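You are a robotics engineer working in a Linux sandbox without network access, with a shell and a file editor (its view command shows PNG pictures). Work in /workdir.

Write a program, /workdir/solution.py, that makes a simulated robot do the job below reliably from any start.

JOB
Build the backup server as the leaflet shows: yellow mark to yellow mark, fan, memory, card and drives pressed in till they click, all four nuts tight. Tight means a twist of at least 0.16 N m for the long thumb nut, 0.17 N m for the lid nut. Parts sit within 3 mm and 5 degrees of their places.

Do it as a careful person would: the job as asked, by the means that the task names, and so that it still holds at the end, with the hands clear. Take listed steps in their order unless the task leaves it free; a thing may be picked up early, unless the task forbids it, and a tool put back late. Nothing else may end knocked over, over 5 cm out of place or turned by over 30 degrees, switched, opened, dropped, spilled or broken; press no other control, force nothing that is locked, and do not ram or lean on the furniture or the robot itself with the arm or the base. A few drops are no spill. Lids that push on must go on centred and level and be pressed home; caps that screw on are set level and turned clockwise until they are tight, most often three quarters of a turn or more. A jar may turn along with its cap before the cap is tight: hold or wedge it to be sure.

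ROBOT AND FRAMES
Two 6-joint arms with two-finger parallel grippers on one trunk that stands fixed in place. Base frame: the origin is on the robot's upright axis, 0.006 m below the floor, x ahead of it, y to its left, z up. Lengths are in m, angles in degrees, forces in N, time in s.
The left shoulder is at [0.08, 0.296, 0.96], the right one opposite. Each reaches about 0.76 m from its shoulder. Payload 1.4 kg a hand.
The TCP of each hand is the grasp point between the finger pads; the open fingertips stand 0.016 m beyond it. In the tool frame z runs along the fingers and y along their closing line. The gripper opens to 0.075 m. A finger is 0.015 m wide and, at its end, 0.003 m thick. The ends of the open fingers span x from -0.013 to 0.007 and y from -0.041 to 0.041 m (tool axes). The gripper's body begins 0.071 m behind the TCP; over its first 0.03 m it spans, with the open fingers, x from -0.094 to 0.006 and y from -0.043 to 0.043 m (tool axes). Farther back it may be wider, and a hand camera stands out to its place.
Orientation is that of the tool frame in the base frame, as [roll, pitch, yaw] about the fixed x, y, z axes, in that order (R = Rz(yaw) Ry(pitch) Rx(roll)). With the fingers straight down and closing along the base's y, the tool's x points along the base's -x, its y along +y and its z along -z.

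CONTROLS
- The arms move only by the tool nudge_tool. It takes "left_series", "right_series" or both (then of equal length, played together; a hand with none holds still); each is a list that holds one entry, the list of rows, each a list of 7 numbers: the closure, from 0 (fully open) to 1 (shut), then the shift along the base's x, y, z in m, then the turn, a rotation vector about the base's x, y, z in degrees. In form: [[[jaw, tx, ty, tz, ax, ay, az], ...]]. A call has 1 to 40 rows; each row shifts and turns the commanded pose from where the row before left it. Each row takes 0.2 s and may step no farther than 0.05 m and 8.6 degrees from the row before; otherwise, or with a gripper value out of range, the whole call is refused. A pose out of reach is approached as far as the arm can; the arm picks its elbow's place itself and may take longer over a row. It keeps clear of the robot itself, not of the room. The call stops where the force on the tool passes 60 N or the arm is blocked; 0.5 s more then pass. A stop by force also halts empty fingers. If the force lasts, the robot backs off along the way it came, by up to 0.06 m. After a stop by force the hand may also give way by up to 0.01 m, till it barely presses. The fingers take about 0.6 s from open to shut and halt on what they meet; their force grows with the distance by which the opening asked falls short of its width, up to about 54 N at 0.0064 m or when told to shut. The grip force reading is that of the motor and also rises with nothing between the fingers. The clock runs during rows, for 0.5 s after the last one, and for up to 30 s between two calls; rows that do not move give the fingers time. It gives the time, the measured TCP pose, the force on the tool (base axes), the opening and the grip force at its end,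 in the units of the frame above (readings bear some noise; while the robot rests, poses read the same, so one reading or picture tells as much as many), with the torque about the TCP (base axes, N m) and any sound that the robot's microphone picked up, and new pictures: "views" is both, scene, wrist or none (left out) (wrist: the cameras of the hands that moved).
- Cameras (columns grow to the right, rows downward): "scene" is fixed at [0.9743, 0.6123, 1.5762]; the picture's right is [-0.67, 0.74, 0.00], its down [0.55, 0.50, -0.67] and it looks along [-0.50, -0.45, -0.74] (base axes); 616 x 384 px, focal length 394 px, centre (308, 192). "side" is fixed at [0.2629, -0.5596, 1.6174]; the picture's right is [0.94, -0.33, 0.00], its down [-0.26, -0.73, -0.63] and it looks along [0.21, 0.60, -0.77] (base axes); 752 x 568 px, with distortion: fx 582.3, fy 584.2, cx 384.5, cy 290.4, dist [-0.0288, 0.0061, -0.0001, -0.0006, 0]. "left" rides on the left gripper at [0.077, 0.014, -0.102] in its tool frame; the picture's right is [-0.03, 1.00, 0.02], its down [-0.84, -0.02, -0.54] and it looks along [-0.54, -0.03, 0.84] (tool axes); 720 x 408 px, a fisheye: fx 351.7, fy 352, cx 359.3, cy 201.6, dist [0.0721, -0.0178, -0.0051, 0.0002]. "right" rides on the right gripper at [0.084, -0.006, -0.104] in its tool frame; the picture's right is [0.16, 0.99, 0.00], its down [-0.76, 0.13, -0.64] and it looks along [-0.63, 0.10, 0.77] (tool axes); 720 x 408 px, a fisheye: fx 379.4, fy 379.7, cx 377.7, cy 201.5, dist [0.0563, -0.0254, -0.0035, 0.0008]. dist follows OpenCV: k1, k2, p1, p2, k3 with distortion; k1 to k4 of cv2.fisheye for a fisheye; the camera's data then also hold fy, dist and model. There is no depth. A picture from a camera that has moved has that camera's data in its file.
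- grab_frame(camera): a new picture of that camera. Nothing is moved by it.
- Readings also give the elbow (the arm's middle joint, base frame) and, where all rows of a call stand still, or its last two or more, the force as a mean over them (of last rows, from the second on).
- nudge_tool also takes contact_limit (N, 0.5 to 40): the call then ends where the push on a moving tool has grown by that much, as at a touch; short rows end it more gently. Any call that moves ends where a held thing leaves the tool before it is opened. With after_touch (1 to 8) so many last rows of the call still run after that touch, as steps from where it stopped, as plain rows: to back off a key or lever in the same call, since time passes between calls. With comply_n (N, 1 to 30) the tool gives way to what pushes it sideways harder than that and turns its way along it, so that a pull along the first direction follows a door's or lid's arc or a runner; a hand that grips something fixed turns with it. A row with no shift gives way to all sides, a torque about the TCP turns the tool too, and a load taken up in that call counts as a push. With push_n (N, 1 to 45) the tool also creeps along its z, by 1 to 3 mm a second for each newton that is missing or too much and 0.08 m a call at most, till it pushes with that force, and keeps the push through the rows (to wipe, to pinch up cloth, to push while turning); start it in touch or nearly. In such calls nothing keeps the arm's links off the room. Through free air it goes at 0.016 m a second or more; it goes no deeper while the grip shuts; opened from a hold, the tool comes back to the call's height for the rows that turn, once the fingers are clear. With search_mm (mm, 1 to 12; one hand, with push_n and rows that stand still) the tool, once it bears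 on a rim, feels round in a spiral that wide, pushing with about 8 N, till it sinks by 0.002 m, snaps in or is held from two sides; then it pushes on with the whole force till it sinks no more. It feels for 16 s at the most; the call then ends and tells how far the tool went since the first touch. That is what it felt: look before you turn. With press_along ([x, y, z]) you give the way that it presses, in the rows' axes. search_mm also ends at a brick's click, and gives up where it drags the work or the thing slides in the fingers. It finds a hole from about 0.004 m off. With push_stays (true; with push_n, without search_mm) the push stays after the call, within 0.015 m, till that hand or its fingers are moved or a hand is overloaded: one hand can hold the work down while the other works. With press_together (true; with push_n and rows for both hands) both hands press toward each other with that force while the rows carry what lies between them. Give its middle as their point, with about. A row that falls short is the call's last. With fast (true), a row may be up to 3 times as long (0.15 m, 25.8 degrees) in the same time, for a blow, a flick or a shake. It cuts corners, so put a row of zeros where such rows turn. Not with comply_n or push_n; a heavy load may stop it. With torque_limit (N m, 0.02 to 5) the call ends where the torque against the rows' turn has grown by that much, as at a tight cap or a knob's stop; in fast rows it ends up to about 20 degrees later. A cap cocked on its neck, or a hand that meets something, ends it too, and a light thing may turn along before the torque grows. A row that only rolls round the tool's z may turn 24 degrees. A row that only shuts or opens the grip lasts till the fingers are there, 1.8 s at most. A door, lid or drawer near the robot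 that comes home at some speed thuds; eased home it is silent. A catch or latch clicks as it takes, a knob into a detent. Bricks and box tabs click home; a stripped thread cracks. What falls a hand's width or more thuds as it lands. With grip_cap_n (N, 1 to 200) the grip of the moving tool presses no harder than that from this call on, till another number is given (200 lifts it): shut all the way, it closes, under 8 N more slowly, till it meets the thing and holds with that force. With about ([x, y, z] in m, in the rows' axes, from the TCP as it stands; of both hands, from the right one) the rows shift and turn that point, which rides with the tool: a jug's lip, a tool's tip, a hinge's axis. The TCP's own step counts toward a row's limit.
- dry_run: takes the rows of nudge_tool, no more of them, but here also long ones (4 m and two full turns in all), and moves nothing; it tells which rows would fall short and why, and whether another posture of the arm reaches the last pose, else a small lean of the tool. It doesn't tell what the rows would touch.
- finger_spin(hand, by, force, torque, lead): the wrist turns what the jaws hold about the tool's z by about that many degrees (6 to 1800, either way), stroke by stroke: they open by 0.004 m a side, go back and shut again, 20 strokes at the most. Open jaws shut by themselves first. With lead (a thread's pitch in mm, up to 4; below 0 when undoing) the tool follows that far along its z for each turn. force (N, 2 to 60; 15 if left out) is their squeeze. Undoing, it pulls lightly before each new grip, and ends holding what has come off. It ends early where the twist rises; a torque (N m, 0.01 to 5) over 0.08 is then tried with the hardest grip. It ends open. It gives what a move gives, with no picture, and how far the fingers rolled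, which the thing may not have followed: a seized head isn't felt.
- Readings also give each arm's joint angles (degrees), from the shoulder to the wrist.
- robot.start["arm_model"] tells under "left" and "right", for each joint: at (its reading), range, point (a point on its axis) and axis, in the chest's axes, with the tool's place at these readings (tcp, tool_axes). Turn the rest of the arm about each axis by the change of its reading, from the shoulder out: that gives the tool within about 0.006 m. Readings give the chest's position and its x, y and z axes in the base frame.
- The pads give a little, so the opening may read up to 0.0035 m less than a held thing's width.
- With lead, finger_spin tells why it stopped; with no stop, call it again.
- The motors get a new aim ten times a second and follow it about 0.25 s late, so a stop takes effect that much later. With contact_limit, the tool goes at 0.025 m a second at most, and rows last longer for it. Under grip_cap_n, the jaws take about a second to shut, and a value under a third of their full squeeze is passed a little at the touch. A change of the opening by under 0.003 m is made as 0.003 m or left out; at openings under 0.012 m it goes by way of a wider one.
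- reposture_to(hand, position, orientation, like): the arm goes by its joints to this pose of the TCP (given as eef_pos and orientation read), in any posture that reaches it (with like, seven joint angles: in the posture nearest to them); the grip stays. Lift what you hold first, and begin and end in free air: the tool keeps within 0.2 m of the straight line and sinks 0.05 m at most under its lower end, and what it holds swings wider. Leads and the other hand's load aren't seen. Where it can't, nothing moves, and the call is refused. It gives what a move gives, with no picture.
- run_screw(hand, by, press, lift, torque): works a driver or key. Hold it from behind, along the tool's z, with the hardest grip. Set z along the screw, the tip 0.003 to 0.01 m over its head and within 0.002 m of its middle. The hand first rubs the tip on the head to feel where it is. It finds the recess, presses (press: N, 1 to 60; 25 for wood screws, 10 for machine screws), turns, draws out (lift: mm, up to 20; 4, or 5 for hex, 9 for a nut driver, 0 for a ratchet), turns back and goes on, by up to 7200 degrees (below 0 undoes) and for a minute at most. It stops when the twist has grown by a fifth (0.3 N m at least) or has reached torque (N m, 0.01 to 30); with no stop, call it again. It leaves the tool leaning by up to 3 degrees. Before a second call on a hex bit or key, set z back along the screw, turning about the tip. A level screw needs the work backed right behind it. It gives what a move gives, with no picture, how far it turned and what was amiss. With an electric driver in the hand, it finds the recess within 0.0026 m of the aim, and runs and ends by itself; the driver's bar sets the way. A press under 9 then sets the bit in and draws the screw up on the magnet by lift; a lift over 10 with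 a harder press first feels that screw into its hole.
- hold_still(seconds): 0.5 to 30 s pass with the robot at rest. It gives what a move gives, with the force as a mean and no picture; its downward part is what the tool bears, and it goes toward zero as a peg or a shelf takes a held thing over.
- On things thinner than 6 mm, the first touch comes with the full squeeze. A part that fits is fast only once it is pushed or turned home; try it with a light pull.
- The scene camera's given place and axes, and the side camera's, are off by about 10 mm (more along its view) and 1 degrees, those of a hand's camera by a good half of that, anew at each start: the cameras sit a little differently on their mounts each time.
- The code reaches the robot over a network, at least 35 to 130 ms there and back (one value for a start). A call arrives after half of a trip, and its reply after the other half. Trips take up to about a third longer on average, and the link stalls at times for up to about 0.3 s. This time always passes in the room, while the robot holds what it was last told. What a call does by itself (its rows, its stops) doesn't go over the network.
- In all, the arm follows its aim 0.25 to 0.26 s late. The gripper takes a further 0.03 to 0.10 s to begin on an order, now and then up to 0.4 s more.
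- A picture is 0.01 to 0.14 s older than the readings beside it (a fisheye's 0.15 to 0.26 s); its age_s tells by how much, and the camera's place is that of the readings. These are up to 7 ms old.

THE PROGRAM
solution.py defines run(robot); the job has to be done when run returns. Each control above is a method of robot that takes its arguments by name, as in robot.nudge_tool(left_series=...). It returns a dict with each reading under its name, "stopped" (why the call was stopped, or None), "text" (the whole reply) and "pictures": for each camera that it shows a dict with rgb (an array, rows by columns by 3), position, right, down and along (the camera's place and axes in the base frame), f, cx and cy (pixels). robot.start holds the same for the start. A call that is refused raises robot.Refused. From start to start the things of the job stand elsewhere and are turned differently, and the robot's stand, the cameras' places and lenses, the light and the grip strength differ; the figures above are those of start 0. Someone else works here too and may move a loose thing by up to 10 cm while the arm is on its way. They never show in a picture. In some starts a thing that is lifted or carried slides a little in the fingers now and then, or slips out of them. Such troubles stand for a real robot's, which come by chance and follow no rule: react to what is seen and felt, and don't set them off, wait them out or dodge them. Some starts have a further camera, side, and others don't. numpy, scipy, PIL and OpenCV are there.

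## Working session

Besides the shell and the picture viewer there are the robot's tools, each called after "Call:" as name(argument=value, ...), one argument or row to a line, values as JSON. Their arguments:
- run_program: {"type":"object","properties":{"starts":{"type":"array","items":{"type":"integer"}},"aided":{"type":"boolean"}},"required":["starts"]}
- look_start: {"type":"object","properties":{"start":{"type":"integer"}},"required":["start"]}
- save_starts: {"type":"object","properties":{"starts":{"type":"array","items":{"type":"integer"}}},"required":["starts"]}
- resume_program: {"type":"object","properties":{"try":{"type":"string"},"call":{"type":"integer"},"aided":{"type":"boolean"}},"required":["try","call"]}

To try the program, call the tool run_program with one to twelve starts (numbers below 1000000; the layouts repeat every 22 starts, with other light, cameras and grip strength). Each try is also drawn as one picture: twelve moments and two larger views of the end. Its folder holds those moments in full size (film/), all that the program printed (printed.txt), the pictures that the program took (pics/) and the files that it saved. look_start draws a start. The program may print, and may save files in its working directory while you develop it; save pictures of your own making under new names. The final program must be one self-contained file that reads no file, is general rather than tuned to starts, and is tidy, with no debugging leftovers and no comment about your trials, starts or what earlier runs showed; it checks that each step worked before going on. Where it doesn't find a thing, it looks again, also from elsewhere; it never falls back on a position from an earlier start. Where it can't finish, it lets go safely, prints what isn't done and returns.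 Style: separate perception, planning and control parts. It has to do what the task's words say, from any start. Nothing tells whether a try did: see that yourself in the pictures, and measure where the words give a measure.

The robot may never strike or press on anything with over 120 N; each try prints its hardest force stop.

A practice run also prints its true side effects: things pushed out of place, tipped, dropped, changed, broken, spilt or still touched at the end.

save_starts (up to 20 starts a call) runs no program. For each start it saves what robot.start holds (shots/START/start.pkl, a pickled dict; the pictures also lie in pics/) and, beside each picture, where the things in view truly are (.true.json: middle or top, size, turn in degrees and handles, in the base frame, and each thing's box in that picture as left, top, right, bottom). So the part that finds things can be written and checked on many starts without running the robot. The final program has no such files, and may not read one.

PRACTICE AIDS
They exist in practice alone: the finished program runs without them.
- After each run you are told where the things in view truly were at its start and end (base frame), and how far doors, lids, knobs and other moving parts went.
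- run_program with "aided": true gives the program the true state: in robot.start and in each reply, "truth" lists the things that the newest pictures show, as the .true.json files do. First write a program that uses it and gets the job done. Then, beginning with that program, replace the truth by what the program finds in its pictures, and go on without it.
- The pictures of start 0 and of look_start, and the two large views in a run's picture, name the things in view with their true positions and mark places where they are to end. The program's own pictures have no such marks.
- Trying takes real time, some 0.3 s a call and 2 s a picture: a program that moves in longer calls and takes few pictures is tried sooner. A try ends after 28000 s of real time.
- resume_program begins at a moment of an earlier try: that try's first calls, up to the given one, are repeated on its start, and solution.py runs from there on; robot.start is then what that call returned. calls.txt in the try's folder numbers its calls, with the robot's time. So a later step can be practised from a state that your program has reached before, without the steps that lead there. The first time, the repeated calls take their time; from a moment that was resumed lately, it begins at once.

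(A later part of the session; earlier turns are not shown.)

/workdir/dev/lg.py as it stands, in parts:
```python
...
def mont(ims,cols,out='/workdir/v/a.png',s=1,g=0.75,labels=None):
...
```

```bash
cd /workdir; cat dev/e2.py dev/harness.py dev/aid.py dev/x1.py dev/t4.py dev/t5.py dev/lg.py dev/top.py
```

```text
import sys,glob,os,time; sys.path.insert(0,'/workdir/dev')
os.environ.setdefault('OPENBLAS_NUM_THREADS','1')
from lg import *
cv2.setNumThreads(1)
for _f in sorted(glob.glob('/workdir/src/*.py')): exec(compile(open(_f).read(),_f,'exec'))
np.set_printoptions(precision=2,suppress=True,linewidth=200)
exec(open('/workdir/dev/aid.py').read())
exec(compile(open('/workdir/dev/harness.py').read(),'harness.py','exec'))
SURV=sorted((int(d.split('start')[1])%22,d.split('/')[-1]) for d in glob.glob('/workdir/runs/00[67]_start*'))
# dev harness: logging robot, aided acquisition, checkpoints
import pickle,time,traceback,copyreg,sys,types
_mod=types.ModuleType('sol'); _mod.__dict__.update({k:v for k,v in globals().items() if isinstance(v,type)}); sys.modules['sol']=_mod
for _k,_v in list(globals().items()):
    if isinstance(_v,type) and _v.__module__ in(__name__,'builtins','sol') and _k==_v.__name__: _v.__module__='sol'
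def _kind(n): return [v for v in globals().values() if isinstance(v,Kind) and v.name==n][0]
_kind.__module__='sol'; _mod._kind=_kind
Kind.__reduce__=lambda s:(_kind,(s.name,))
class D: truth=[]; n=0; t=0; quiet=False
def say(*a):
    with open('say.txt','a') as f: print(*a,file=f)
class LogRobot:
    def __init__(s,robot):
        s.robot=robot; s.start=robot.start; s.Refused=robot.Refused; s.f=open('log.pk','wb'); s.note('start',{},robot.start)
    def note(s,name,kw,r):
        pickle.dump((name,kw,r),s.f); s.f.flush(); D.t=r.get('t',D.t); D.last=r
        if r.get('truth'): D.truth=r['truth']+[t for t in D.truth if sum(o['name']==t['name'] for o in r['truth'])<sum(k.name==t['name'] for k in PART_KINDS+(FRAME,))+(t['name'].endswith('board')) and not any(o['name']==t['name'] and norm(np.array(o['centre'])-t['centre'])<.012 for o in r['truth'])]
    def __getattr__(s,name):
        def f(**kw):
            r=getattr(s.robot,name)(**kw); D.n+=1; s.note(name,kw,r)
            ex=[l for l in r['text'].split('\n') if not l.startswith(('t:','left_','right_','left joints allow','right joints allow','chest','stops so far','stopped'))]
            if (ex or r.get('stopped')) and name!='grab_frame': say('   #%d'%D.n,name,r.get('stopped'),'|',' / '.join(ex)[:400])
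            return r
        return f
def true_rel(scene,th):
    """true middle of a thing in the frame's axes (nominal mm), yaw, tilt"""
    f=[t for t in D.truth if t['name']=='server frame'][0]; s0=f['size'][0]/.26
    t=min((t for t in D.truth if t['name']==th.kind.name),key=lambda t:norm(th.middle-t['centre']))
    p=carry(inverse(true_poses(f,FRAME,s0)[0]),t['centre'])/s0
    return np.r_[(p-turn(Z,t['yaw']-f['yaw'])[:3,:3]@th.kind.model.middle)*1000,wrapped(t['yaw']-f['yaw']),t['tilt']]
def checkpoint(obj,name):
    pickle.dump((obj,D.truth),open('ck_%s_%d.pkl'%(name,D.n),'wb')); say('== checkpoint',name,'call',D.n,'t',D.t,'cpu %.0f'%time.process_time())
Rig.__getstate__=lambda s:{k:v for k,v in s.__dict__.items() if k!='robot'}
def read_log(run):
    with open('/workdir/runs/%s/log.pk'%run,'rb') as f:
        while True:
            try: yield pickle.load(f)
            except Exception: return
class FakeRobot:
    """kinematics only"""
    class Refused(Exception): pass
    def __init__(s,scene):
        s.p={a.name:a.reading.copy() for a in scene.arms}; s.w={a.name:a.opening for a in scene.arms}; s.t=0; s.start=s.reply()
    def reply(s):
        from scipy.spatial.transform import Rotation as Ro
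        r=dict(t=s.t,stopped=None,text='t:',pictures={})
        for h,p in s.p.items(): r.update({h+'_eef_pos':p[:3,3].tolist(),h+'_orientation':Ro.from_matrix(p[:3,:3]).as_euler('xyz',degrees=True),h+'_grip_width':s.w[h],h+'_ft_force':[0,0,0],h+'_mean force':[0,0,0],h+'_wrist_torque':[0,0,0],h+'_gripper_force':0})
        return r
    def nudge_tool(s,**kw):
        k=3 if kw.get('fast') else 1
        for h in s.p:
            for row in kw.get(h+'_series',[[]])[0]:
                row=np.array(row); assert norm(row[1:4])<=.05*k and norm(row[4:])<=8.6*k and 0<=row[0]<=1,row
                s.p[h]=stepped(s.p[h],np.r_[row[1:4],np.radians(row[4:])]); s.w[h]=max(.075*(1-row[0]),getattr(D,'width',.01)*(row[0]==1)); s.t+=.2
        s.t+=.6; return s.reply()
    def finger_spin(s,**kw): return s.reply()
def restore(path):
    j,D.truth=pickle.load(open(glob.glob('/workdir/runs/'+path)[0],'rb')); return j
def sb(a,b):
    s=step_between(a,b); return np.r_[s[:3]*1000,np.degrees(s[3:])]
def overlay(sight,things=None,k=2,g=0.6,roi=None,hands=False):
    v=sight.view; sc=sight.scene
    im=cv2.resize((255*(v.rgb/255.)**g).astype(np.uint8),None,fx=k,fy=k,interpolation=cv2.INTER_CUBIC); allp=[]
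    B=sight.as_seen(sc.bodies()+[a.body() for a in sc.arms])
    for b in sight.as_seen([t.body() for t in (things or sc.things) if t.found]+[sight.arm.body()]*hands):
        m=b.model; eye=inverse(b.pose)[:3,3]/b.scale; fa=np.einsum('nfk,nk->nf',m.normals,eye-m.points)>0
        sel=(fa[:,0]!=fa[:,1]); P=carry(b.pose,m.points[sel]*b.scale)
        P=P[cast(B,unit(P))[0]>norm(P)-.001]; p=v.project(P); p=p[v.inside(p)]; allp.append(p)
        for u,w in ((p+.5)*k-.5).round().astype(int): im[w:w+1+(k>2),u:u+1+(k>2)]=(255,0,255)
    if roi is not None and len(allp[0]):
        c=((allp[0].min(0)+allp[0].max(0))/2*k).astype(int); h=np.array(roi)//2; c=np.clip(c,h,np.array(im.shape[1::-1])-h)
        im=im[c[1]-h[1]:c[1]+h[1],c[0]-h[0]:c[0]+h[0]].copy()
    return im
def true_poses(t,kind,scale):
    """candidate poses from a truth record"""
    R=[turn(Z,t['yaw'])]
    if t['tilt']>45: R=[turn(Z,a)@turn(Y,b) for a in range(0,360,30) for b in ((90,) if kind.round else (90,-90))]
    return [shift(*t['centre'])@r@shift(*-kind.model.middle*scale) for r in R]
def truth_of(scene,truth):
    out={}
    for th in scene.things:
        c=[t for t in truth if t['name']in(th.kind.name,'server '+th.kind.name) and not any(t is o for o in out.values())]
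        if c: out[th]=c[0]
    return out
def all_truth(L):
    out=[]
    for e in L:
        for t in e[1].get('truth',[]):
            if not any(o['name']==t['name'] and norm(np.array(o['centre'])-t['centre'])<.012 for o in out): out.append(t)
    return out
from e2 import *
SURVEY=[((-5,.30,.94,-12,0,0),(42,.33,.94,-5,0,-20)),((0,.42,.95,8,-15,80),(30,.46,.95,15,10,-90)),((0,.44,.95,10,10,-80),(20,.44,.95,10,-10,70))]
SURVEY+=[p[::-1] for p in SURVEY[::-1]]
Scene.overhang=lambda s,poses:0.285-carry(poses,FRAME.model.corners*s.scale)[...,0].min(-1)
def aided_init(sc,L):
    TT=all_truth([(0,r) for r in L]); T=truth_of(sc,TT); s0=T[sc.frame]['size'][0]/.26; z0=T[sc.frame]['centre'][2]-.055*s0
    for th in(sc.frame,sc.board):
        p=true_poses(T[th],th.kind,s0)[0]; p[2,3]=.74; th.put(sc.table,p,doubt((3,3,0),(0,0,.7)))
    for rnd in(0,1):
      for r in L:
        for a in sc.arms: a.read(r)
        for a in sc.arms:
            s=Sight(sc,a,r['pictures'][a.name])
            if rnd==0: s.fit_fingers()
            for th in sc.things[:2 if rnd==0 else None]:
                if th not in T: continue
                if not th.found:
                    best=None
                    if not s.view.inside(s.view.project(carry(inverse(a.camera.pose),T[th]['centre']))): continue
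                    tl=.3 if T[th]['tilt']<1 else 6
                    for p in true_poses(T[th],th.kind,sc.scale):
                        p[2,3]+=sc.table.pose[2,3]-z0; th.put(sc.table,p,doubt((4,4,.6),(tl,tl,10))); f=s.fit(th)
                        if best is None or f.score>best[0].score: best=f,p
                    f,p=best; th.put(sc.table,p,doubt((4,4,.6),(tl,tl,10)))
                    if f.score<.6 or f.share<.7: th.parent=None; continue
                else: f=s.fit(th)
                if f.share>.35 and f.count>25 and f.score>.55: s.believe(th,f,model_error(th.kind))
    t=[t for t in TT if t['name']=='lid board'][0]; a,b=np.array(t['size'][:2])*500
    lb=shift(*t['centre'][:2])@turn(Z,t['yaw'])
    B=sc.board.local; far=carry(inverse(B)@sc.frame.local,FRAME.model.corners*sc.scale)[:,1].max()*1000
    sc.fixtures=[Body(Model([box(a,b,(0,8.5),WOOD)],500),lb,1.),Body(Model([box((-480,-100),(max(far+50,200),500),(0,270),WHITE)],500),B.copy(),1.)]
    say('scale %.3f/%.3f z %.1f'%(sc.scale,s0,(sc.table.pose[2,3]-z0)*1000),'miss',[t.kind.name for t in sc.things if not t.found])
class Job:
    def __init__(s,robot):
        s.scene=Scene(robot.start); s.rig=Rig(robot,s.scene); s.done=[]
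    def survey(s):
        sc=s.scene; L=[s.rig.robot.start]
        for pp in SURVEY:
            s.rig.swing({a:[a.linkage.angles,a.linkage.backward(polar_pose(a,*p))] for a,p in zip(sc.arms,pp)})
            L.append(s.rig.play({a:np.zeros((1,6)) for a in sc.arms},views='wrist'))
        aided_init(sc,L)
    def look(s,arm,things,leeway=None,tag=''):
        r=s.rig.wait(arm,views='wrist'); si=Sight(s.scene,arm,r['pictures'][arm.name]); o=[]
        pickle.dump(s.scene,open('sc_%d.pkl'%D.n,'wb'))
        for th in things:
            f=si.fit(th)
            if f.score<.5 and leeway is not None:
                f=si.fit(th,leeway)
                if f.score>.55: th.loosen(leeway); o.append('(moved)')
            o.append('%s %.2f/%.1f/%d %s'%(th.kind.name.split()[-1],f.score,f.share,f.count,sb(si.relative(th,1)[0],f.pose).round(1)))
            if f.score>.5: si.believe(th,f,model_error(th.kind))
        say('  #%d look'%D.n,arm.name[0],tag,*o)
        cv2.imwrite('o_%d.jpg'%D.n,overlay(si,things,k=2)[...,::-1])
        return si
    def park(s,arm):
        g=polar_pose(arm,-35,.25,.99)
        if norm(step_between(arm.tool.pose,g)[:3])>.03: s.rig.travel(arm,g)
    def drag(s):
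        sc=s.scene; rig=s.rig; fr=sc.frame; way=frame_way(sc); say('way',*[np.r_[p[:2,3],heading(p[:,0])] for p in way])
        G=post_grasps(sc,way); say('posts',*[np.r_[p[:3,3],slant(p)] for p in G.values()])
        for a in sc.arms: s.park(a)
        for a,g in G.items():
            rig.travel(a,shift(z=.03)@fr.pose@g@shift(z=-APPROACH),.04); s.look(a,[fr])
        for a,g in G.items(): rig.settle(a,fr.pose@g,MM,4)
        for a in G: rig.shut(a,25); say('post width',a.opening)
        P=[p for a,b in zip(way,way[1:]) for p in between(a,b,int(norm(step_between(a,b)*(1,1,1,0,0,.15))/.008)+1)]
        rig.play({a:rig.steps_along(a,[p@inverse(way[0])@a.tool.pose for p in P]) for a in G})
        say('dragged',*[np.r_[sb(way[-1]@g,a.tool.pose)[:3],a.force] for a,g in G.items()])
        fr.put(sc.table,shift(z=fr.pose[2,3]-way[-1][2,3])@way[-1],doubt((8,8,0),(0,0,3)))
        for a in G: rig.open(a,.04)
        for a in G: rig.line(a,raised(a,a.tool.pose,.07)); s.look(a,[fr])
        for a in sc.arms: s.park(a); s.look(a,[fr,sc.board])
    def plan(s,part,seat):
        sc=s.scene; best=(np.inf,)
        for arm in sc.arms:
            g=grasps_for(arm,part); c,p=pick_costs(sc,arm,part); ok=np.flatnonzero(np.isfinite(c))
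            if not len(ok): continue
            e=seat_costs(sc,arm,part,seat,g.poses[ok],g.widths[ok]).min(0); j=(c[ok]+e).argmin(); k=ok[j]
            if c[k]+e[j]<best[0]: best=c[k]+e[j],arm,p[k],g.widths[k],g.poses[k]
        if len(best)==1: raise Setback('no plan')
        say('plan',part.kind.name,'cost %.1f'%best[0],best[1].name,'slant',slant(best[2]).round(),slant(best[4]).round())
        return best[1:4]
    def pick(s,arm,part,grasp,width,force=40):
        rig=s.rig; sc=s.scene; s.park(sc.other(arm))
        rig.travel(arm,part.pose@grasp@shift(z=-APPROACH),FULL_OPENING)
        s.look(arm,[part],doubt((30,30,0),(0,0,10)),'hover')
        rig.open(arm,width+PICK_SPREAD)
        rig.settle(arm,part.pose@grasp@shift(z=-.025),MM,3); s.look(arm,[part],None,'near')
        rig.settle(arm,part.pose@grasp@shift(z=-.004),MM,2); s.look(arm,[part],None,'at')
        rig.settle(arm,part.pose@grasp); say('  miss',sb(part.pose@grasp,arm.tool.pose))
        rig.shut(arm,force); say('  width %.1f/%.1f'%(arm.opening*1e3,width*1e3),D.last[arm.name+'_gripper_force'])
        loc=inverse(arm.tool.pose)@part.pose
        if part.kind.round: n=unit(Y-loc[1,2]*loc[:3,2])
        else: k=abs(loc[1,:3]).argmax(); n=loc[:3,k]*np.sign(loc[1,k])
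        mid=carry(loc,part.kind.model.middle*part.scale); pad=np.array([0,0,.008]); pad=pad-n*((pad-mid)@n)
        loc=shift(y=-pad[1])@turned_about(loc,pad,unit(np.cross(n,Y)),angle_between(n,Y))
        part.put(arm.tool,arm.tool.pose@loc,doubt((1.2,.5,1.2),(1,2,1))); arm.load=part; s.width=width
        rig.line(arm,raised(arm,arm.tool.pose,.035),.006)
        s.look(arm,[part],None,'lifted'); say('  width %.1f'%(arm.opening*1e3))
    def over(s,arm,part,seat):
        rig=s.rig; sc=s.scene
        c=seat_costs(sc,arm,part,seat,inverse(part.local)[None],np.array([s.width]))[:,0]; tw=part.kind.twins[c.argmin()]; say('  seat cost',c.min())
        s.goal=lambda h:shift(z=h*MM)@sc.seat_pose(seat)@tw@inverse(part.local)
        s.rep=lambda tag:say('  >>',tag,'#%d'%D.n,'est',sb(sc.seat_pose(seat)@tw,part.pose).round(1),'true',(true_rel(sc,part)-np.r_[seat.place,0,0]).round(1),'F',arm.force,'w %.1f'%(arm.opening*1e3))
        d=seat.depth*sc.scale
        rig.travel(arm,s.goal(d+22)); part.loosen(doubt((.5,0,.5),(0,1,0))); s.look(arm,[sc.frame,part],doubt((15,15,0),(0,0,5)),'over')
        for h in(12,6):
            rig.settle(arm,s.goal(d+h),MM,3); s.look(arm,[sc.frame,part],None,'over')
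        rig.settle(arm,s.goal(d+3.5),.4*MM,8); s.look(arm,[sc.frame,part],None,'ready'); s.rep('ready')
    def down(s,arm): return (arm.reading[:3,:3]@arm.tool.pose[:3,:3].T@-Z).tolist()
    def release(s,arm,part):
        rig=s.rig; sc=s.scene
        rig.open(arm,s.width+RELEASE_SPREAD); part.ride_on(sc.frame,doubt(1.5,2)); arm.load=None
        rig.line(arm,raised(arm,arm.tool.pose,.04),.006); rig.open(arm,.06); sc.frame.loosen(doubt((1,1,0),(0,0,.5)))
        s.look(arm,[sc.frame,part],None,'released'); s.rep('released'); s.goal=s.rep=None
    def insert(s,arm,part,seat):
        rig=s.rig; sc=s.scene
        f={PROCESSOR:4,SINK:8,LID:10,THUMB_NUT:6,LID_NUT:6}.get(part.kind,40); t=D.t
        if part.kind is PROCESSOR: rig.wait(arm,6,push_n=f,press_along=[0,0,-1])
        else: rig.wait(arm,5,push_n=f,search_mm=4,press_along=[0,0,-1])
        say('  took %.1f'%(D.t-t)); s.rep('blind')
        part.loosen(doubt((1,.2,1.5),(1,3,1))); sc.frame.loosen(doubt((1,1,0),(0,0,.5)))
        s.look(arm,[sc.frame,part],None,'pushed'); s.rep('pushed')
        if part.kind.round:
            for k in range(3):
                t=D.t; r=rig.call('finger_spin',hand=arm.name,by=720,force=15,torque=0.22,lead=1.0); rig.closure[arm]=1-arm.opening/FULL_OPENING
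                say('  took %.1f'%(D.t-t)); rig.wait(arm,views='wrist'); s.rep('spun')
            part.put(arm.tool,sc.seat_pose(seat),doubt((.5,.5,3),1))
        s.release(arm,part)
    def build(s,ks):
        for k in ks:
            part,seat=s.scene.parts[k],SEATS[k]
            if not part.found: continue
            try: arm,g,w=s.plan(part,seat)
            except Setback as e: say('SKIP',part.kind.name,e); continue
            s.pick(arm,part,g,w); s.over(arm,part,seat); s.insert(arm,part,seat); checkpoint(s,'p%d'%k)
def guarded(fn):
    def run(robot):
        try: fn(LogRobot(robot))
        except Exception: say(traceback.format_exc()); print(traceback.format_exc()[-300:])
    return run
@guarded
def run(robot):
    j=Job(robot); j.survey(); checkpoint(j,'survey'); j.drag(); checkpoint(j,'drag'); j.build(range(13))
from x1 import *
import x1
x1.say=print; x1.checkpoint=lambda *a:print('t',D.t,'calls',D.n,'cpu',time.process_time())
j=restore(sys.argv[1]+'/ck_survey*'); os.chdir('/tmp'); j.rig.robot=LogRobot(FakeRobot(j.scene)); Job.look=lambda *a:0
x1.true_rel=lambda *a:np.zeros(5)
x1.say=lambda *a:None if a[0].startswith(' ') else print(*a)
j.drag(); j.build(range(13))
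import importlib,sys
m=importlib.import_module(sys.argv[1]); from x1 import *
j=restore('009_start15/ck_survey*'); os.chdir('/tmp'); open('say.txt','w'); fr=FakeRobot(j.scene); fr.start['pictures']=next(read_log('009_start15'))[2]['pictures']; m.run(fr); os.system('head -12 say.txt; tail -5 say.txt')
import pickle,numpy as np,cv2
def load(p): return pickle.load(open(f'/workdir/runs/{p}/log.pkl','rb'))
def pics(L,tags):
    return [(i,h,r['pictures'][h],r) for i,(t,r,c) in enumerate(L) if t in tags for h in r['pictures'] if h in('left','right')]
def mont(ims,cols,out='/workdir/v/a.png',s=1,g=0.75,labels=None):
    ims=[cv2.resize(i,None,fx=s,fy=s,interpolation=cv2.INTER_CUBIC if s>1 else cv2.INTER_AREA) for i in ims]
    ims=[(255*(i/255.)**g).astype(np.uint8) for i in ims]
    if labels:
        for i,l in zip(ims,labels): cv2.putText(i,str(l),(3,14),0,0.5,(255,255,0),1)
    h=max(i.shape[0] for i in ims); w=max(i.shape[1] for i in ims); rows=(len(ims)+cols-1)//cols
    o=np.zeros((rows*h,cols*w,3),np.uint8)
    for k,i in enumerate(ims): o[k//cols*h:k//cols*h+i.shape[0],k%cols*w:k%cols*w+i.shape[1]]=i
    cv2.imwrite(out,o[...,::-1])
from env import *
from tr import truth
COL={'server frame':(0,0,0),'processor':(0,160,0),'heat sink':(120,120,120),'long thumb nut':(255,0,0),'processor fan':(0,0,0),'memory module':(0,0,255),'network card':(0,200,0),'backup drive':(150,0,200),'server lid':(160,160,160),'lid nut':(200,150,0),'lid board':(200,140,80),'server parts board':(200,140,80),'server leaflet':(0,180,180)}
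def draw(T,k=330):
    im=np.full((int(.95*k),int(1.3*k),3),255,np.uint8); px=lambda p:(int((.72-p[1])*k),int((1.0-p[0])*k))
    for y in(.3,-.3):
        for r in(.487,.555,.64): cv2.circle(im,px((.06,y)),int(r*k),(225,225,225),1)
    for t in T:
        if t['name'] not in COL: continue
        Q=shift(*t['centre'])@turn(Z,t['yaw']); a,b=np.array(t['size'][:2])/2
        cv2.polylines(im,[np.array([px(p) for p in carry(Q,[[a,b,0],[-a,b,0],[-a,-b,0],[a,-b,0]])])],True,COL[t['name']],2 if t['tilt']>45 else 1)
        if t['name']=='server frame': cv2.line(im,px(carry(Q,[a*.78,.05,0])),px(carry(Q,[a*.78,-.05,0])),(150,0,200),2)
    return im
if __name__=='__main__':
    ims=[draw(truth(s)) for s in range(22)]
    for s,im in enumerate(ims): cv2.putText(im,str(s),(5,25),0,.8,(0,0,0),2); im[0]=0; im[:,0]=0
    mont(ims,4,g=1)
```

```bash
cd /workdir; ls runs | tail -20; ls runs/009_start33 | head -30; grep -v "look" runs/009_start33/say.txt | cut -c1-220 | head -130
```

```text
006_start31
006_start32
007_start33
007_start35
007_start36
007_start37
007_start38
007_start39
007_start40
007_start41
007_start42
007_start43
007_start78
008_start15
008_start33
008_start37
009_start15
009_start33
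009_start37
010_start15
calls.txt
ck_drag_39.pkl
ck_p0_75.pkl
ck_p1_108.pkl
ck_p2_158.pkl
ck_p3_201.pkl
ck_p4_239.pkl
ck_p5_280.pkl
ck_p6_309.pkl
ck_p7_349.pkl
ck_survey_12.pkl
film
film.png
log.pk
o_100.jpg
o_102.jpg
o_104.jpg
o_108.jpg
o_110.jpg
o_115.jpg
o_118.jpg
o_127.jpg
o_129.jpg
o_133.jpg
o_137.jpg
o_146.jpg
o_148.jpg
o_158.jpg
o_16.jpg
o_160.jpg
scale 0.953/0.950 z 0.8 miss []
== checkpoint survey call 12 t 32.2 cpu 3
way [  0.53  -0.   -83.27] [  0.53  -0.   -83.27] [  0.38  -0.01 -83.27]
posts [-0.11 -0.08  0.07 20.  ] [ 0.12 -0.08  0.07 20.  ]
   #17 nudge_tool None | right hand out of reach, approached as far as the arm can: row 18 (row 18: the arm would meet the other arm; short by 0.004 m and 0.0 degrees)
post width 0.0091
post width 0.0091
dragged [20.85 -1.31  1.97  3.3  -4.2   1.5 ] [7.27 3.84 3.03 4.5  1.6  0.4 ]
   #34 nudge_tool None | right hand out of reach, approached as far as the arm can: row 8 (row 8: the arm would meet the other arm; short by 0.004 m and 0.0 degrees)
== checkpoint drag call 39 t 93.4 cpu 6
plan processor cost 1.1 right slant 0.0 0.0
  miss [-0.28  0.3   0.54  0.09  0.11  0.11]
  width 34.6/36.0 32.9
  width 34.6
  seat cost 0.8420756146133
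  >> ready #69 est [-0.5  0.4  4.9  0.   0.1  0.1] true [-1.1 -1.4  8.1  0.   1. ] F [ 0.5  1.3 -0.6] w 34.6
  took 2.0
  >> blind #70 est [ 1.   1.7  1.8  0.3 -0.1  0. ] true [-1.1 -0.3  6.  -1.   0. ] F [2.3 2.1 3.3] w 34.6
  >> pushed #71 est [ 1.1  1.3  2.   0.3 -0.3 -0. ] true [-1.1 -0.3  6.  -1.   0. ] F [1.4 1.3 3.1] w 34.6
  >> released #75 est [ 0.4  1.2  0.1  2.6  0.3 -0.5] true [-1.1 -0.3  2.9 -1.   3. ] F [-0.1  0.2 -1.1] w 60.5
== checkpoint p0 call 75 t 137.5 cpu 7
plan heat sink cost 1.8 right slant 10.0 10.0
  miss [ 0.8  -0.59  1.87 -0.03  0.01 -0.07]
  width 52.8/53.8 32.4
  width 52.8
  seat cost 0.5801239228143616
  >> ready #102 est [-0.  -0.  20.2  0.   0.   0.1] true [-0.  -0.4 24.   0.   2. ] F [1.3 0.5 0.2] w 52.8
   #103 nudge_tool None | the right tool went since the first touch: [0.0002, 0.0001, -0.0007]
  took 19.3
  >> blind #103 est [ 2.1  1.  -1.7  3.7 -1.1 -0.4] true [0.  0.7 3.  0.  2. ] F [-2.5 -3.1  9.2] w 52.8
  >> pushed #104 est [ 0.6  1.1  0.7  2.1 -1.  -0.3] true [0.  0.7 3.  0.  2. ] F [-3.4 -2.5  8.9] w 52.8
  >> released #108 est [ -1.2  -5.9 -11.8   0.5  -0.8  -0.6] true [ 1.  -0.4  3.   0.   2. ] F [-1.1 -1.1 -0.7] w 61.0
== checkpoint p1 call 108 t 200.3 cpu 8
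plan long thumb nut cost 0.2 right slant 0.0 0.0
  miss [-0.78 -0.44 -1.28 -0.08  0.07 -0.03]
  width 16.1/17.3 31.8
  width 16.1
  seat cost 0.15540863342501537
  >> ready #146 est [-0.3  0.1 15.8 -0.1 -0.1  0.1] true [  -0.9   -0.8   19.3 -137.     1. ] F [-0.4  0.6 -0.1] w 15.8
   #147 nudge_tool None | the right tool went since the first touch: [0.0006, -0.0003, 0.0]
  took 18.8
  >> blind #147 est [ 2.5  4.3  9.5  0.5 -3.   0.1] true [  -2.8    2.4   14.1 -136.     3. ] F [-1.2 -1.7  7. ] w 15.8
  >> pushed #148 est [ 3.7  2.2 11.   2.  -1.5 -0.2] true [  -2.8    2.4   14.1 -136.     3. ] F [-3.  -2.4  7.6] w 15.8
   #149 finger_spin the grip shut on nothing | fingers rolled: 190.0 / strokes: 2 / stopped: the grip shut on nothing
  took 20.7
  >> spun #150 est [-25.1  23.1  -3.7   0.6  -0.6 151.9] true [ 14.2 -23.5 -24.9  71.   88. ] F [-2.  -1.4  0.9] w 2.9
   #151 finger_spin the arm has no room for the strokes | fingers rolled: 3.0 / strokes: 3 / stopped: the arm has no room for the strokes
  took 21.7
  >> spun #152 est [-23.6  22.7  -3.3   1.5  -1.9 150.6] true [ 14.2 -23.5 -24.9  72.   88. ] F [ 3.3  2.6 -1. ] w 1.9
   #153 finger_spin the arm has no room for the strokes | fingers rolled: 3.0 / strokes: 3 / stopped: the arm has no room for the strokes
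  took 22.4
  >> spun #154 est [-23.9  23.2  -3.1   2.9  -3.  150.2] true [ 14.1 -24.5 -24.9  72.   88. ] F [0.5 1.7 0.4] w 1.9
  >> released #158 est [ -2.7   0.1  -2.7   0.4   0.3 140.2] true [ 14.1 -24.5 -24.9  72.   88. ] F [1.4 0.1 1.6] w 59.8
== checkpoint p2 call 158 t 340.7 cpu 9
plan long thumb nut cost 0.8 right slant 0.0 0.0
  miss [-1.29  0.05 -1.74 -0.01  0.35 -0.22]
  width 16.1/17.3 31.6
  width 16.1
  seat cost 0.4384639549888552
  >> ready #189 est [-0.1  0.4 16.4 -0.1 -0.1 -0. ] true [ -1.3  -0.9  18.3 178.    2. ] F [-1.4 -2.5 -0.4] w 16.1
   #190 nudge_tool None | the right tool went since the first touch: [0.0004, 0.0002, 0.0002]
  took 18.2
  >> blind #190 est [ 2.6  5.1 11.4  0.1 -5.8 -1.3] true [ -3.3   2.4  14.1 176.    6. ] F [ 0.4 -2.7  8.2] w 16.1
  >> pushed #191 est [ 4.2  2.6 11.9  1.2 -4.7 -1.4] true [ -3.3   2.4  14.1 176.    6. ] F [ 0.3 -2.3  8.4] w 16.1
   #192 finger_spin the grip shut on nothing | fingers rolled: 190.0 / strokes: 3 / stopped: the grip shut on nothing
  took 28.7
  >> spun #193 est [  5.5 -16.8  -0.4  -3.2   4.3 142.5] true [ -0.2   0.1   6.7 -15.    0. ] F [-0.7 -1.   0. ] w 0.0
   #194 finger_spin the jaws are shut, and hold nothing | fingers rolled: 0.0 / strokes: 0 / stopped: the jaws are shut, and hold nothing
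  took 2.2
  >> spun #195 est [  5.5 -16.8  -0.4  -3.2   4.3 142.5] true [ -0.2   0.1   6.7 -15.    0. ] F [-1.4 -0.6 -0.9] w 0.0
   #196 finger_spin the jaws are shut, and hold nothing | fingers rolled: 0.0 / strokes: 0 / stopped: the jaws are shut, and hold nothing
  took 2.1
  >> spun #197 est [  5.5 -16.8  -0.4  -3.2   4.3 142.5] true [ -0.2   0.1   6.7 -15.    0. ] F [-1.3 -1.5  0.3] w 0.0
  >> released #201 est [   0.2    0.1    4.1   -0.6   -0.2 -180. ] true [ -0.2   0.1   6.7 -15.    0. ] F [-0.8 -0.5 -0.5] w 60.0
== checkpoint p3 call 201 t 442.2 cpu 11
plan processor fan cost 0.9 right slant 0.0 0.0
  miss [ 0.31 -0.28 -0.36  0.04  0.09 -0.02]
  width 46.6/48.0 36.1
  width 46.6
  seat cost 0.38573709927373034
  >> ready #233 est [-0.   0.4  7.2  0.3 -0.3 -0.1] true [-1.1 -0.3 10.2 90.   2. ] F [-0.5 -0.9 -0.5] w 46.6
   #234 nudge_tool None | the right tool went since the first touch: [0.0004, 0.0, -0.0005]
  took 18.3
  >> blind #234 est [ 3.4  1.4  0.8  1.4 -0.4  0.2] true [-2.1  0.8  4.9 91.   0. ] F [ 1.5  6.  10.9] w 46.6
  >> pushed #235 est [ 1.4  2.3  2.5  2.6 -0.5 -0. ] true [-2.1  0.8  4.9 91.   0. ] F [-1.   2.7 11. ] w 46.6
  >> released #239 est [ 1.2  3.1  1.4  5.2 -0.1 -1.1] true [-2.1  0.8  3.9 89.   5. ] F [-0.8  0.  -0.1] w 59.5
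== checkpoint p4 call 239 t 508.5 cpu 12
plan memory module cost 1.2 right slant 10.0 10.0
  miss [ 0.   -0.09  0.83 -0.01  0.02 -0.07]
  width 5.5/6.2 33.1
  width 5.5
  seat cost 1.0207757005898241
  >> ready #274 est [ 0.2 -0.6 10.8 -0.1 -0.  -0.2] true [-0.  -0.3 11.7  0.   0. ] F [-3.4 -4.5  0.9] w 5.5
   #275 nudge_tool None | the right tool went since the first touch: [0.0002, 0.0002, -0.0021]
  took 18.1
  >> blind #275 est [ 1.9 -1.6  6.1 -0.3 -0.5 -0. ] true [-0.  -0.3  9.6  0.   1. ] F [-7.4 -5.1 10.8] w 5.5
  >> pushed #276 est [ 0.5 -0.1  7.7  0.5 -0.2 -0.2] true [-0.  -0.3  9.6  0.   1. ] F [-2.4 -3.2  9.7] w 5.5
  >> released #280 est [  1.1  -0.3 -15.5  -1.   -0.3   0.2] true [  0.7  20.7 -12.6   0.  103. ] F [-1.9 -1.5 -0.7] w 60.0
== checkpoint p5 call 280 t 575.2 cpu 14
plan memory module cost 0.7 right slant 0.0 0.0
  miss [ 0.17  0.04  0.13 -0.11 -0.07  0.04]
  width 5.5/6.2 31.3
  width 5.5
  seat cost 0.3678285693075322
  >> ready #303 est [-0.2  0.1 10.1 -0.3  0.1 -0.1] true [-0.  -0.4 11.7  0.   0. ] F [ 1.3  1.8 -0.1] w 5.5
   #304 nudge_tool None | the right tool went since the first touch: [0.0, 0.0009, -0.0027]
  took 18.1
  >> blind #304 est [ 1.5  1.2  5.   4.   1.5 -0. ] true [0.  0.7 9.6 0.  1. ] F [-2.7  4.2 11.6] w 5.5
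  >> pushed #305 est [-0.   1.1  5.6  0.2  0.8  0.3] true [0.  0.7 9.6 0.  1. ] F [-3.6  3.1 10.9] w 5.5
  >> released #309 est [ 14.2 -15.2  -5.8  -3.2  -0.5   0.3] true [ 1.7 17.5 -5.2  0.  54. ] F [-2.2 -0.3  0.2] w 60.0
== checkpoint p6 call 309 t 632.5 cpu 15
plan network card cost 1.9 right slant 10.0 10.0
   #310 nudge_tool None | right hand out of reach, approached as far as the arm can: row 27 (row 27: joint 4 at its end (1 is at the shoulder); short by 0.01 m and 4.0 degrees)
  miss [ 0.09 -0.52 -1.25  0.07 -0.15  0.22]
  width 10.8/11.5 31.9
  width 10.8
  seat cost 1.2754072486528032
  >> ready #343 est [-2.9 -0.9 10.3 -0.   0.2  0.1] true [ 0.5 -2.8 11.1  0.   4. ] F [2.6 3.1 1.5] w 10.8
   #344 nudge_tool None | the right tool went since the first touch: [0.0003, 0.0001, -0.0009]
  took 18.2
  >> blind #344 est [-2.2  1.7  6.1  1.2 -2.1  0.8] true [ 0.5 -1.8  9.   1.   4. ] F [-1.4 -3.9 10.2] w 10.8
  >> pushed #345 est [-2.4  0.1  8.   1.1 -0.   0.9] true [ 0.5 -1.8  9.   1.   4. ] F [-2.3 -2.9  9.6] w 10.8
  >> released #349 est [-1.1 -0.6 11.5  1.1 -0.1  0.9] true [11.  -3.2 10.1  2.  24. ] F [-2.6 -2.3 -1. ] w 60.2
== checkpoint p7 call 349 t 702.9 cpu 16
plan backup drive cost 6.7 right slant 20.0 20.0
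Traceback (most recent call last):
  File "/workdir/dev/x1.py", line 139, in run
    try: fn(LogRobot(robot))
         ~~^^^^^^^^^^^^^^^^^
  File "/workdir/dev/x1.py", line 144, in run
```

```bash
cd /workdir/dev; rm -f ../v/a.png; python -c "
from lg import *
ims=[cv2.imread('/workdir/runs/009_start33/o_%d.jpg'%n)[...,::-1] for n in (146,233,274,343)]
mont(ims,2,s=.6,g=1)
"
```

```text
(no output)
```

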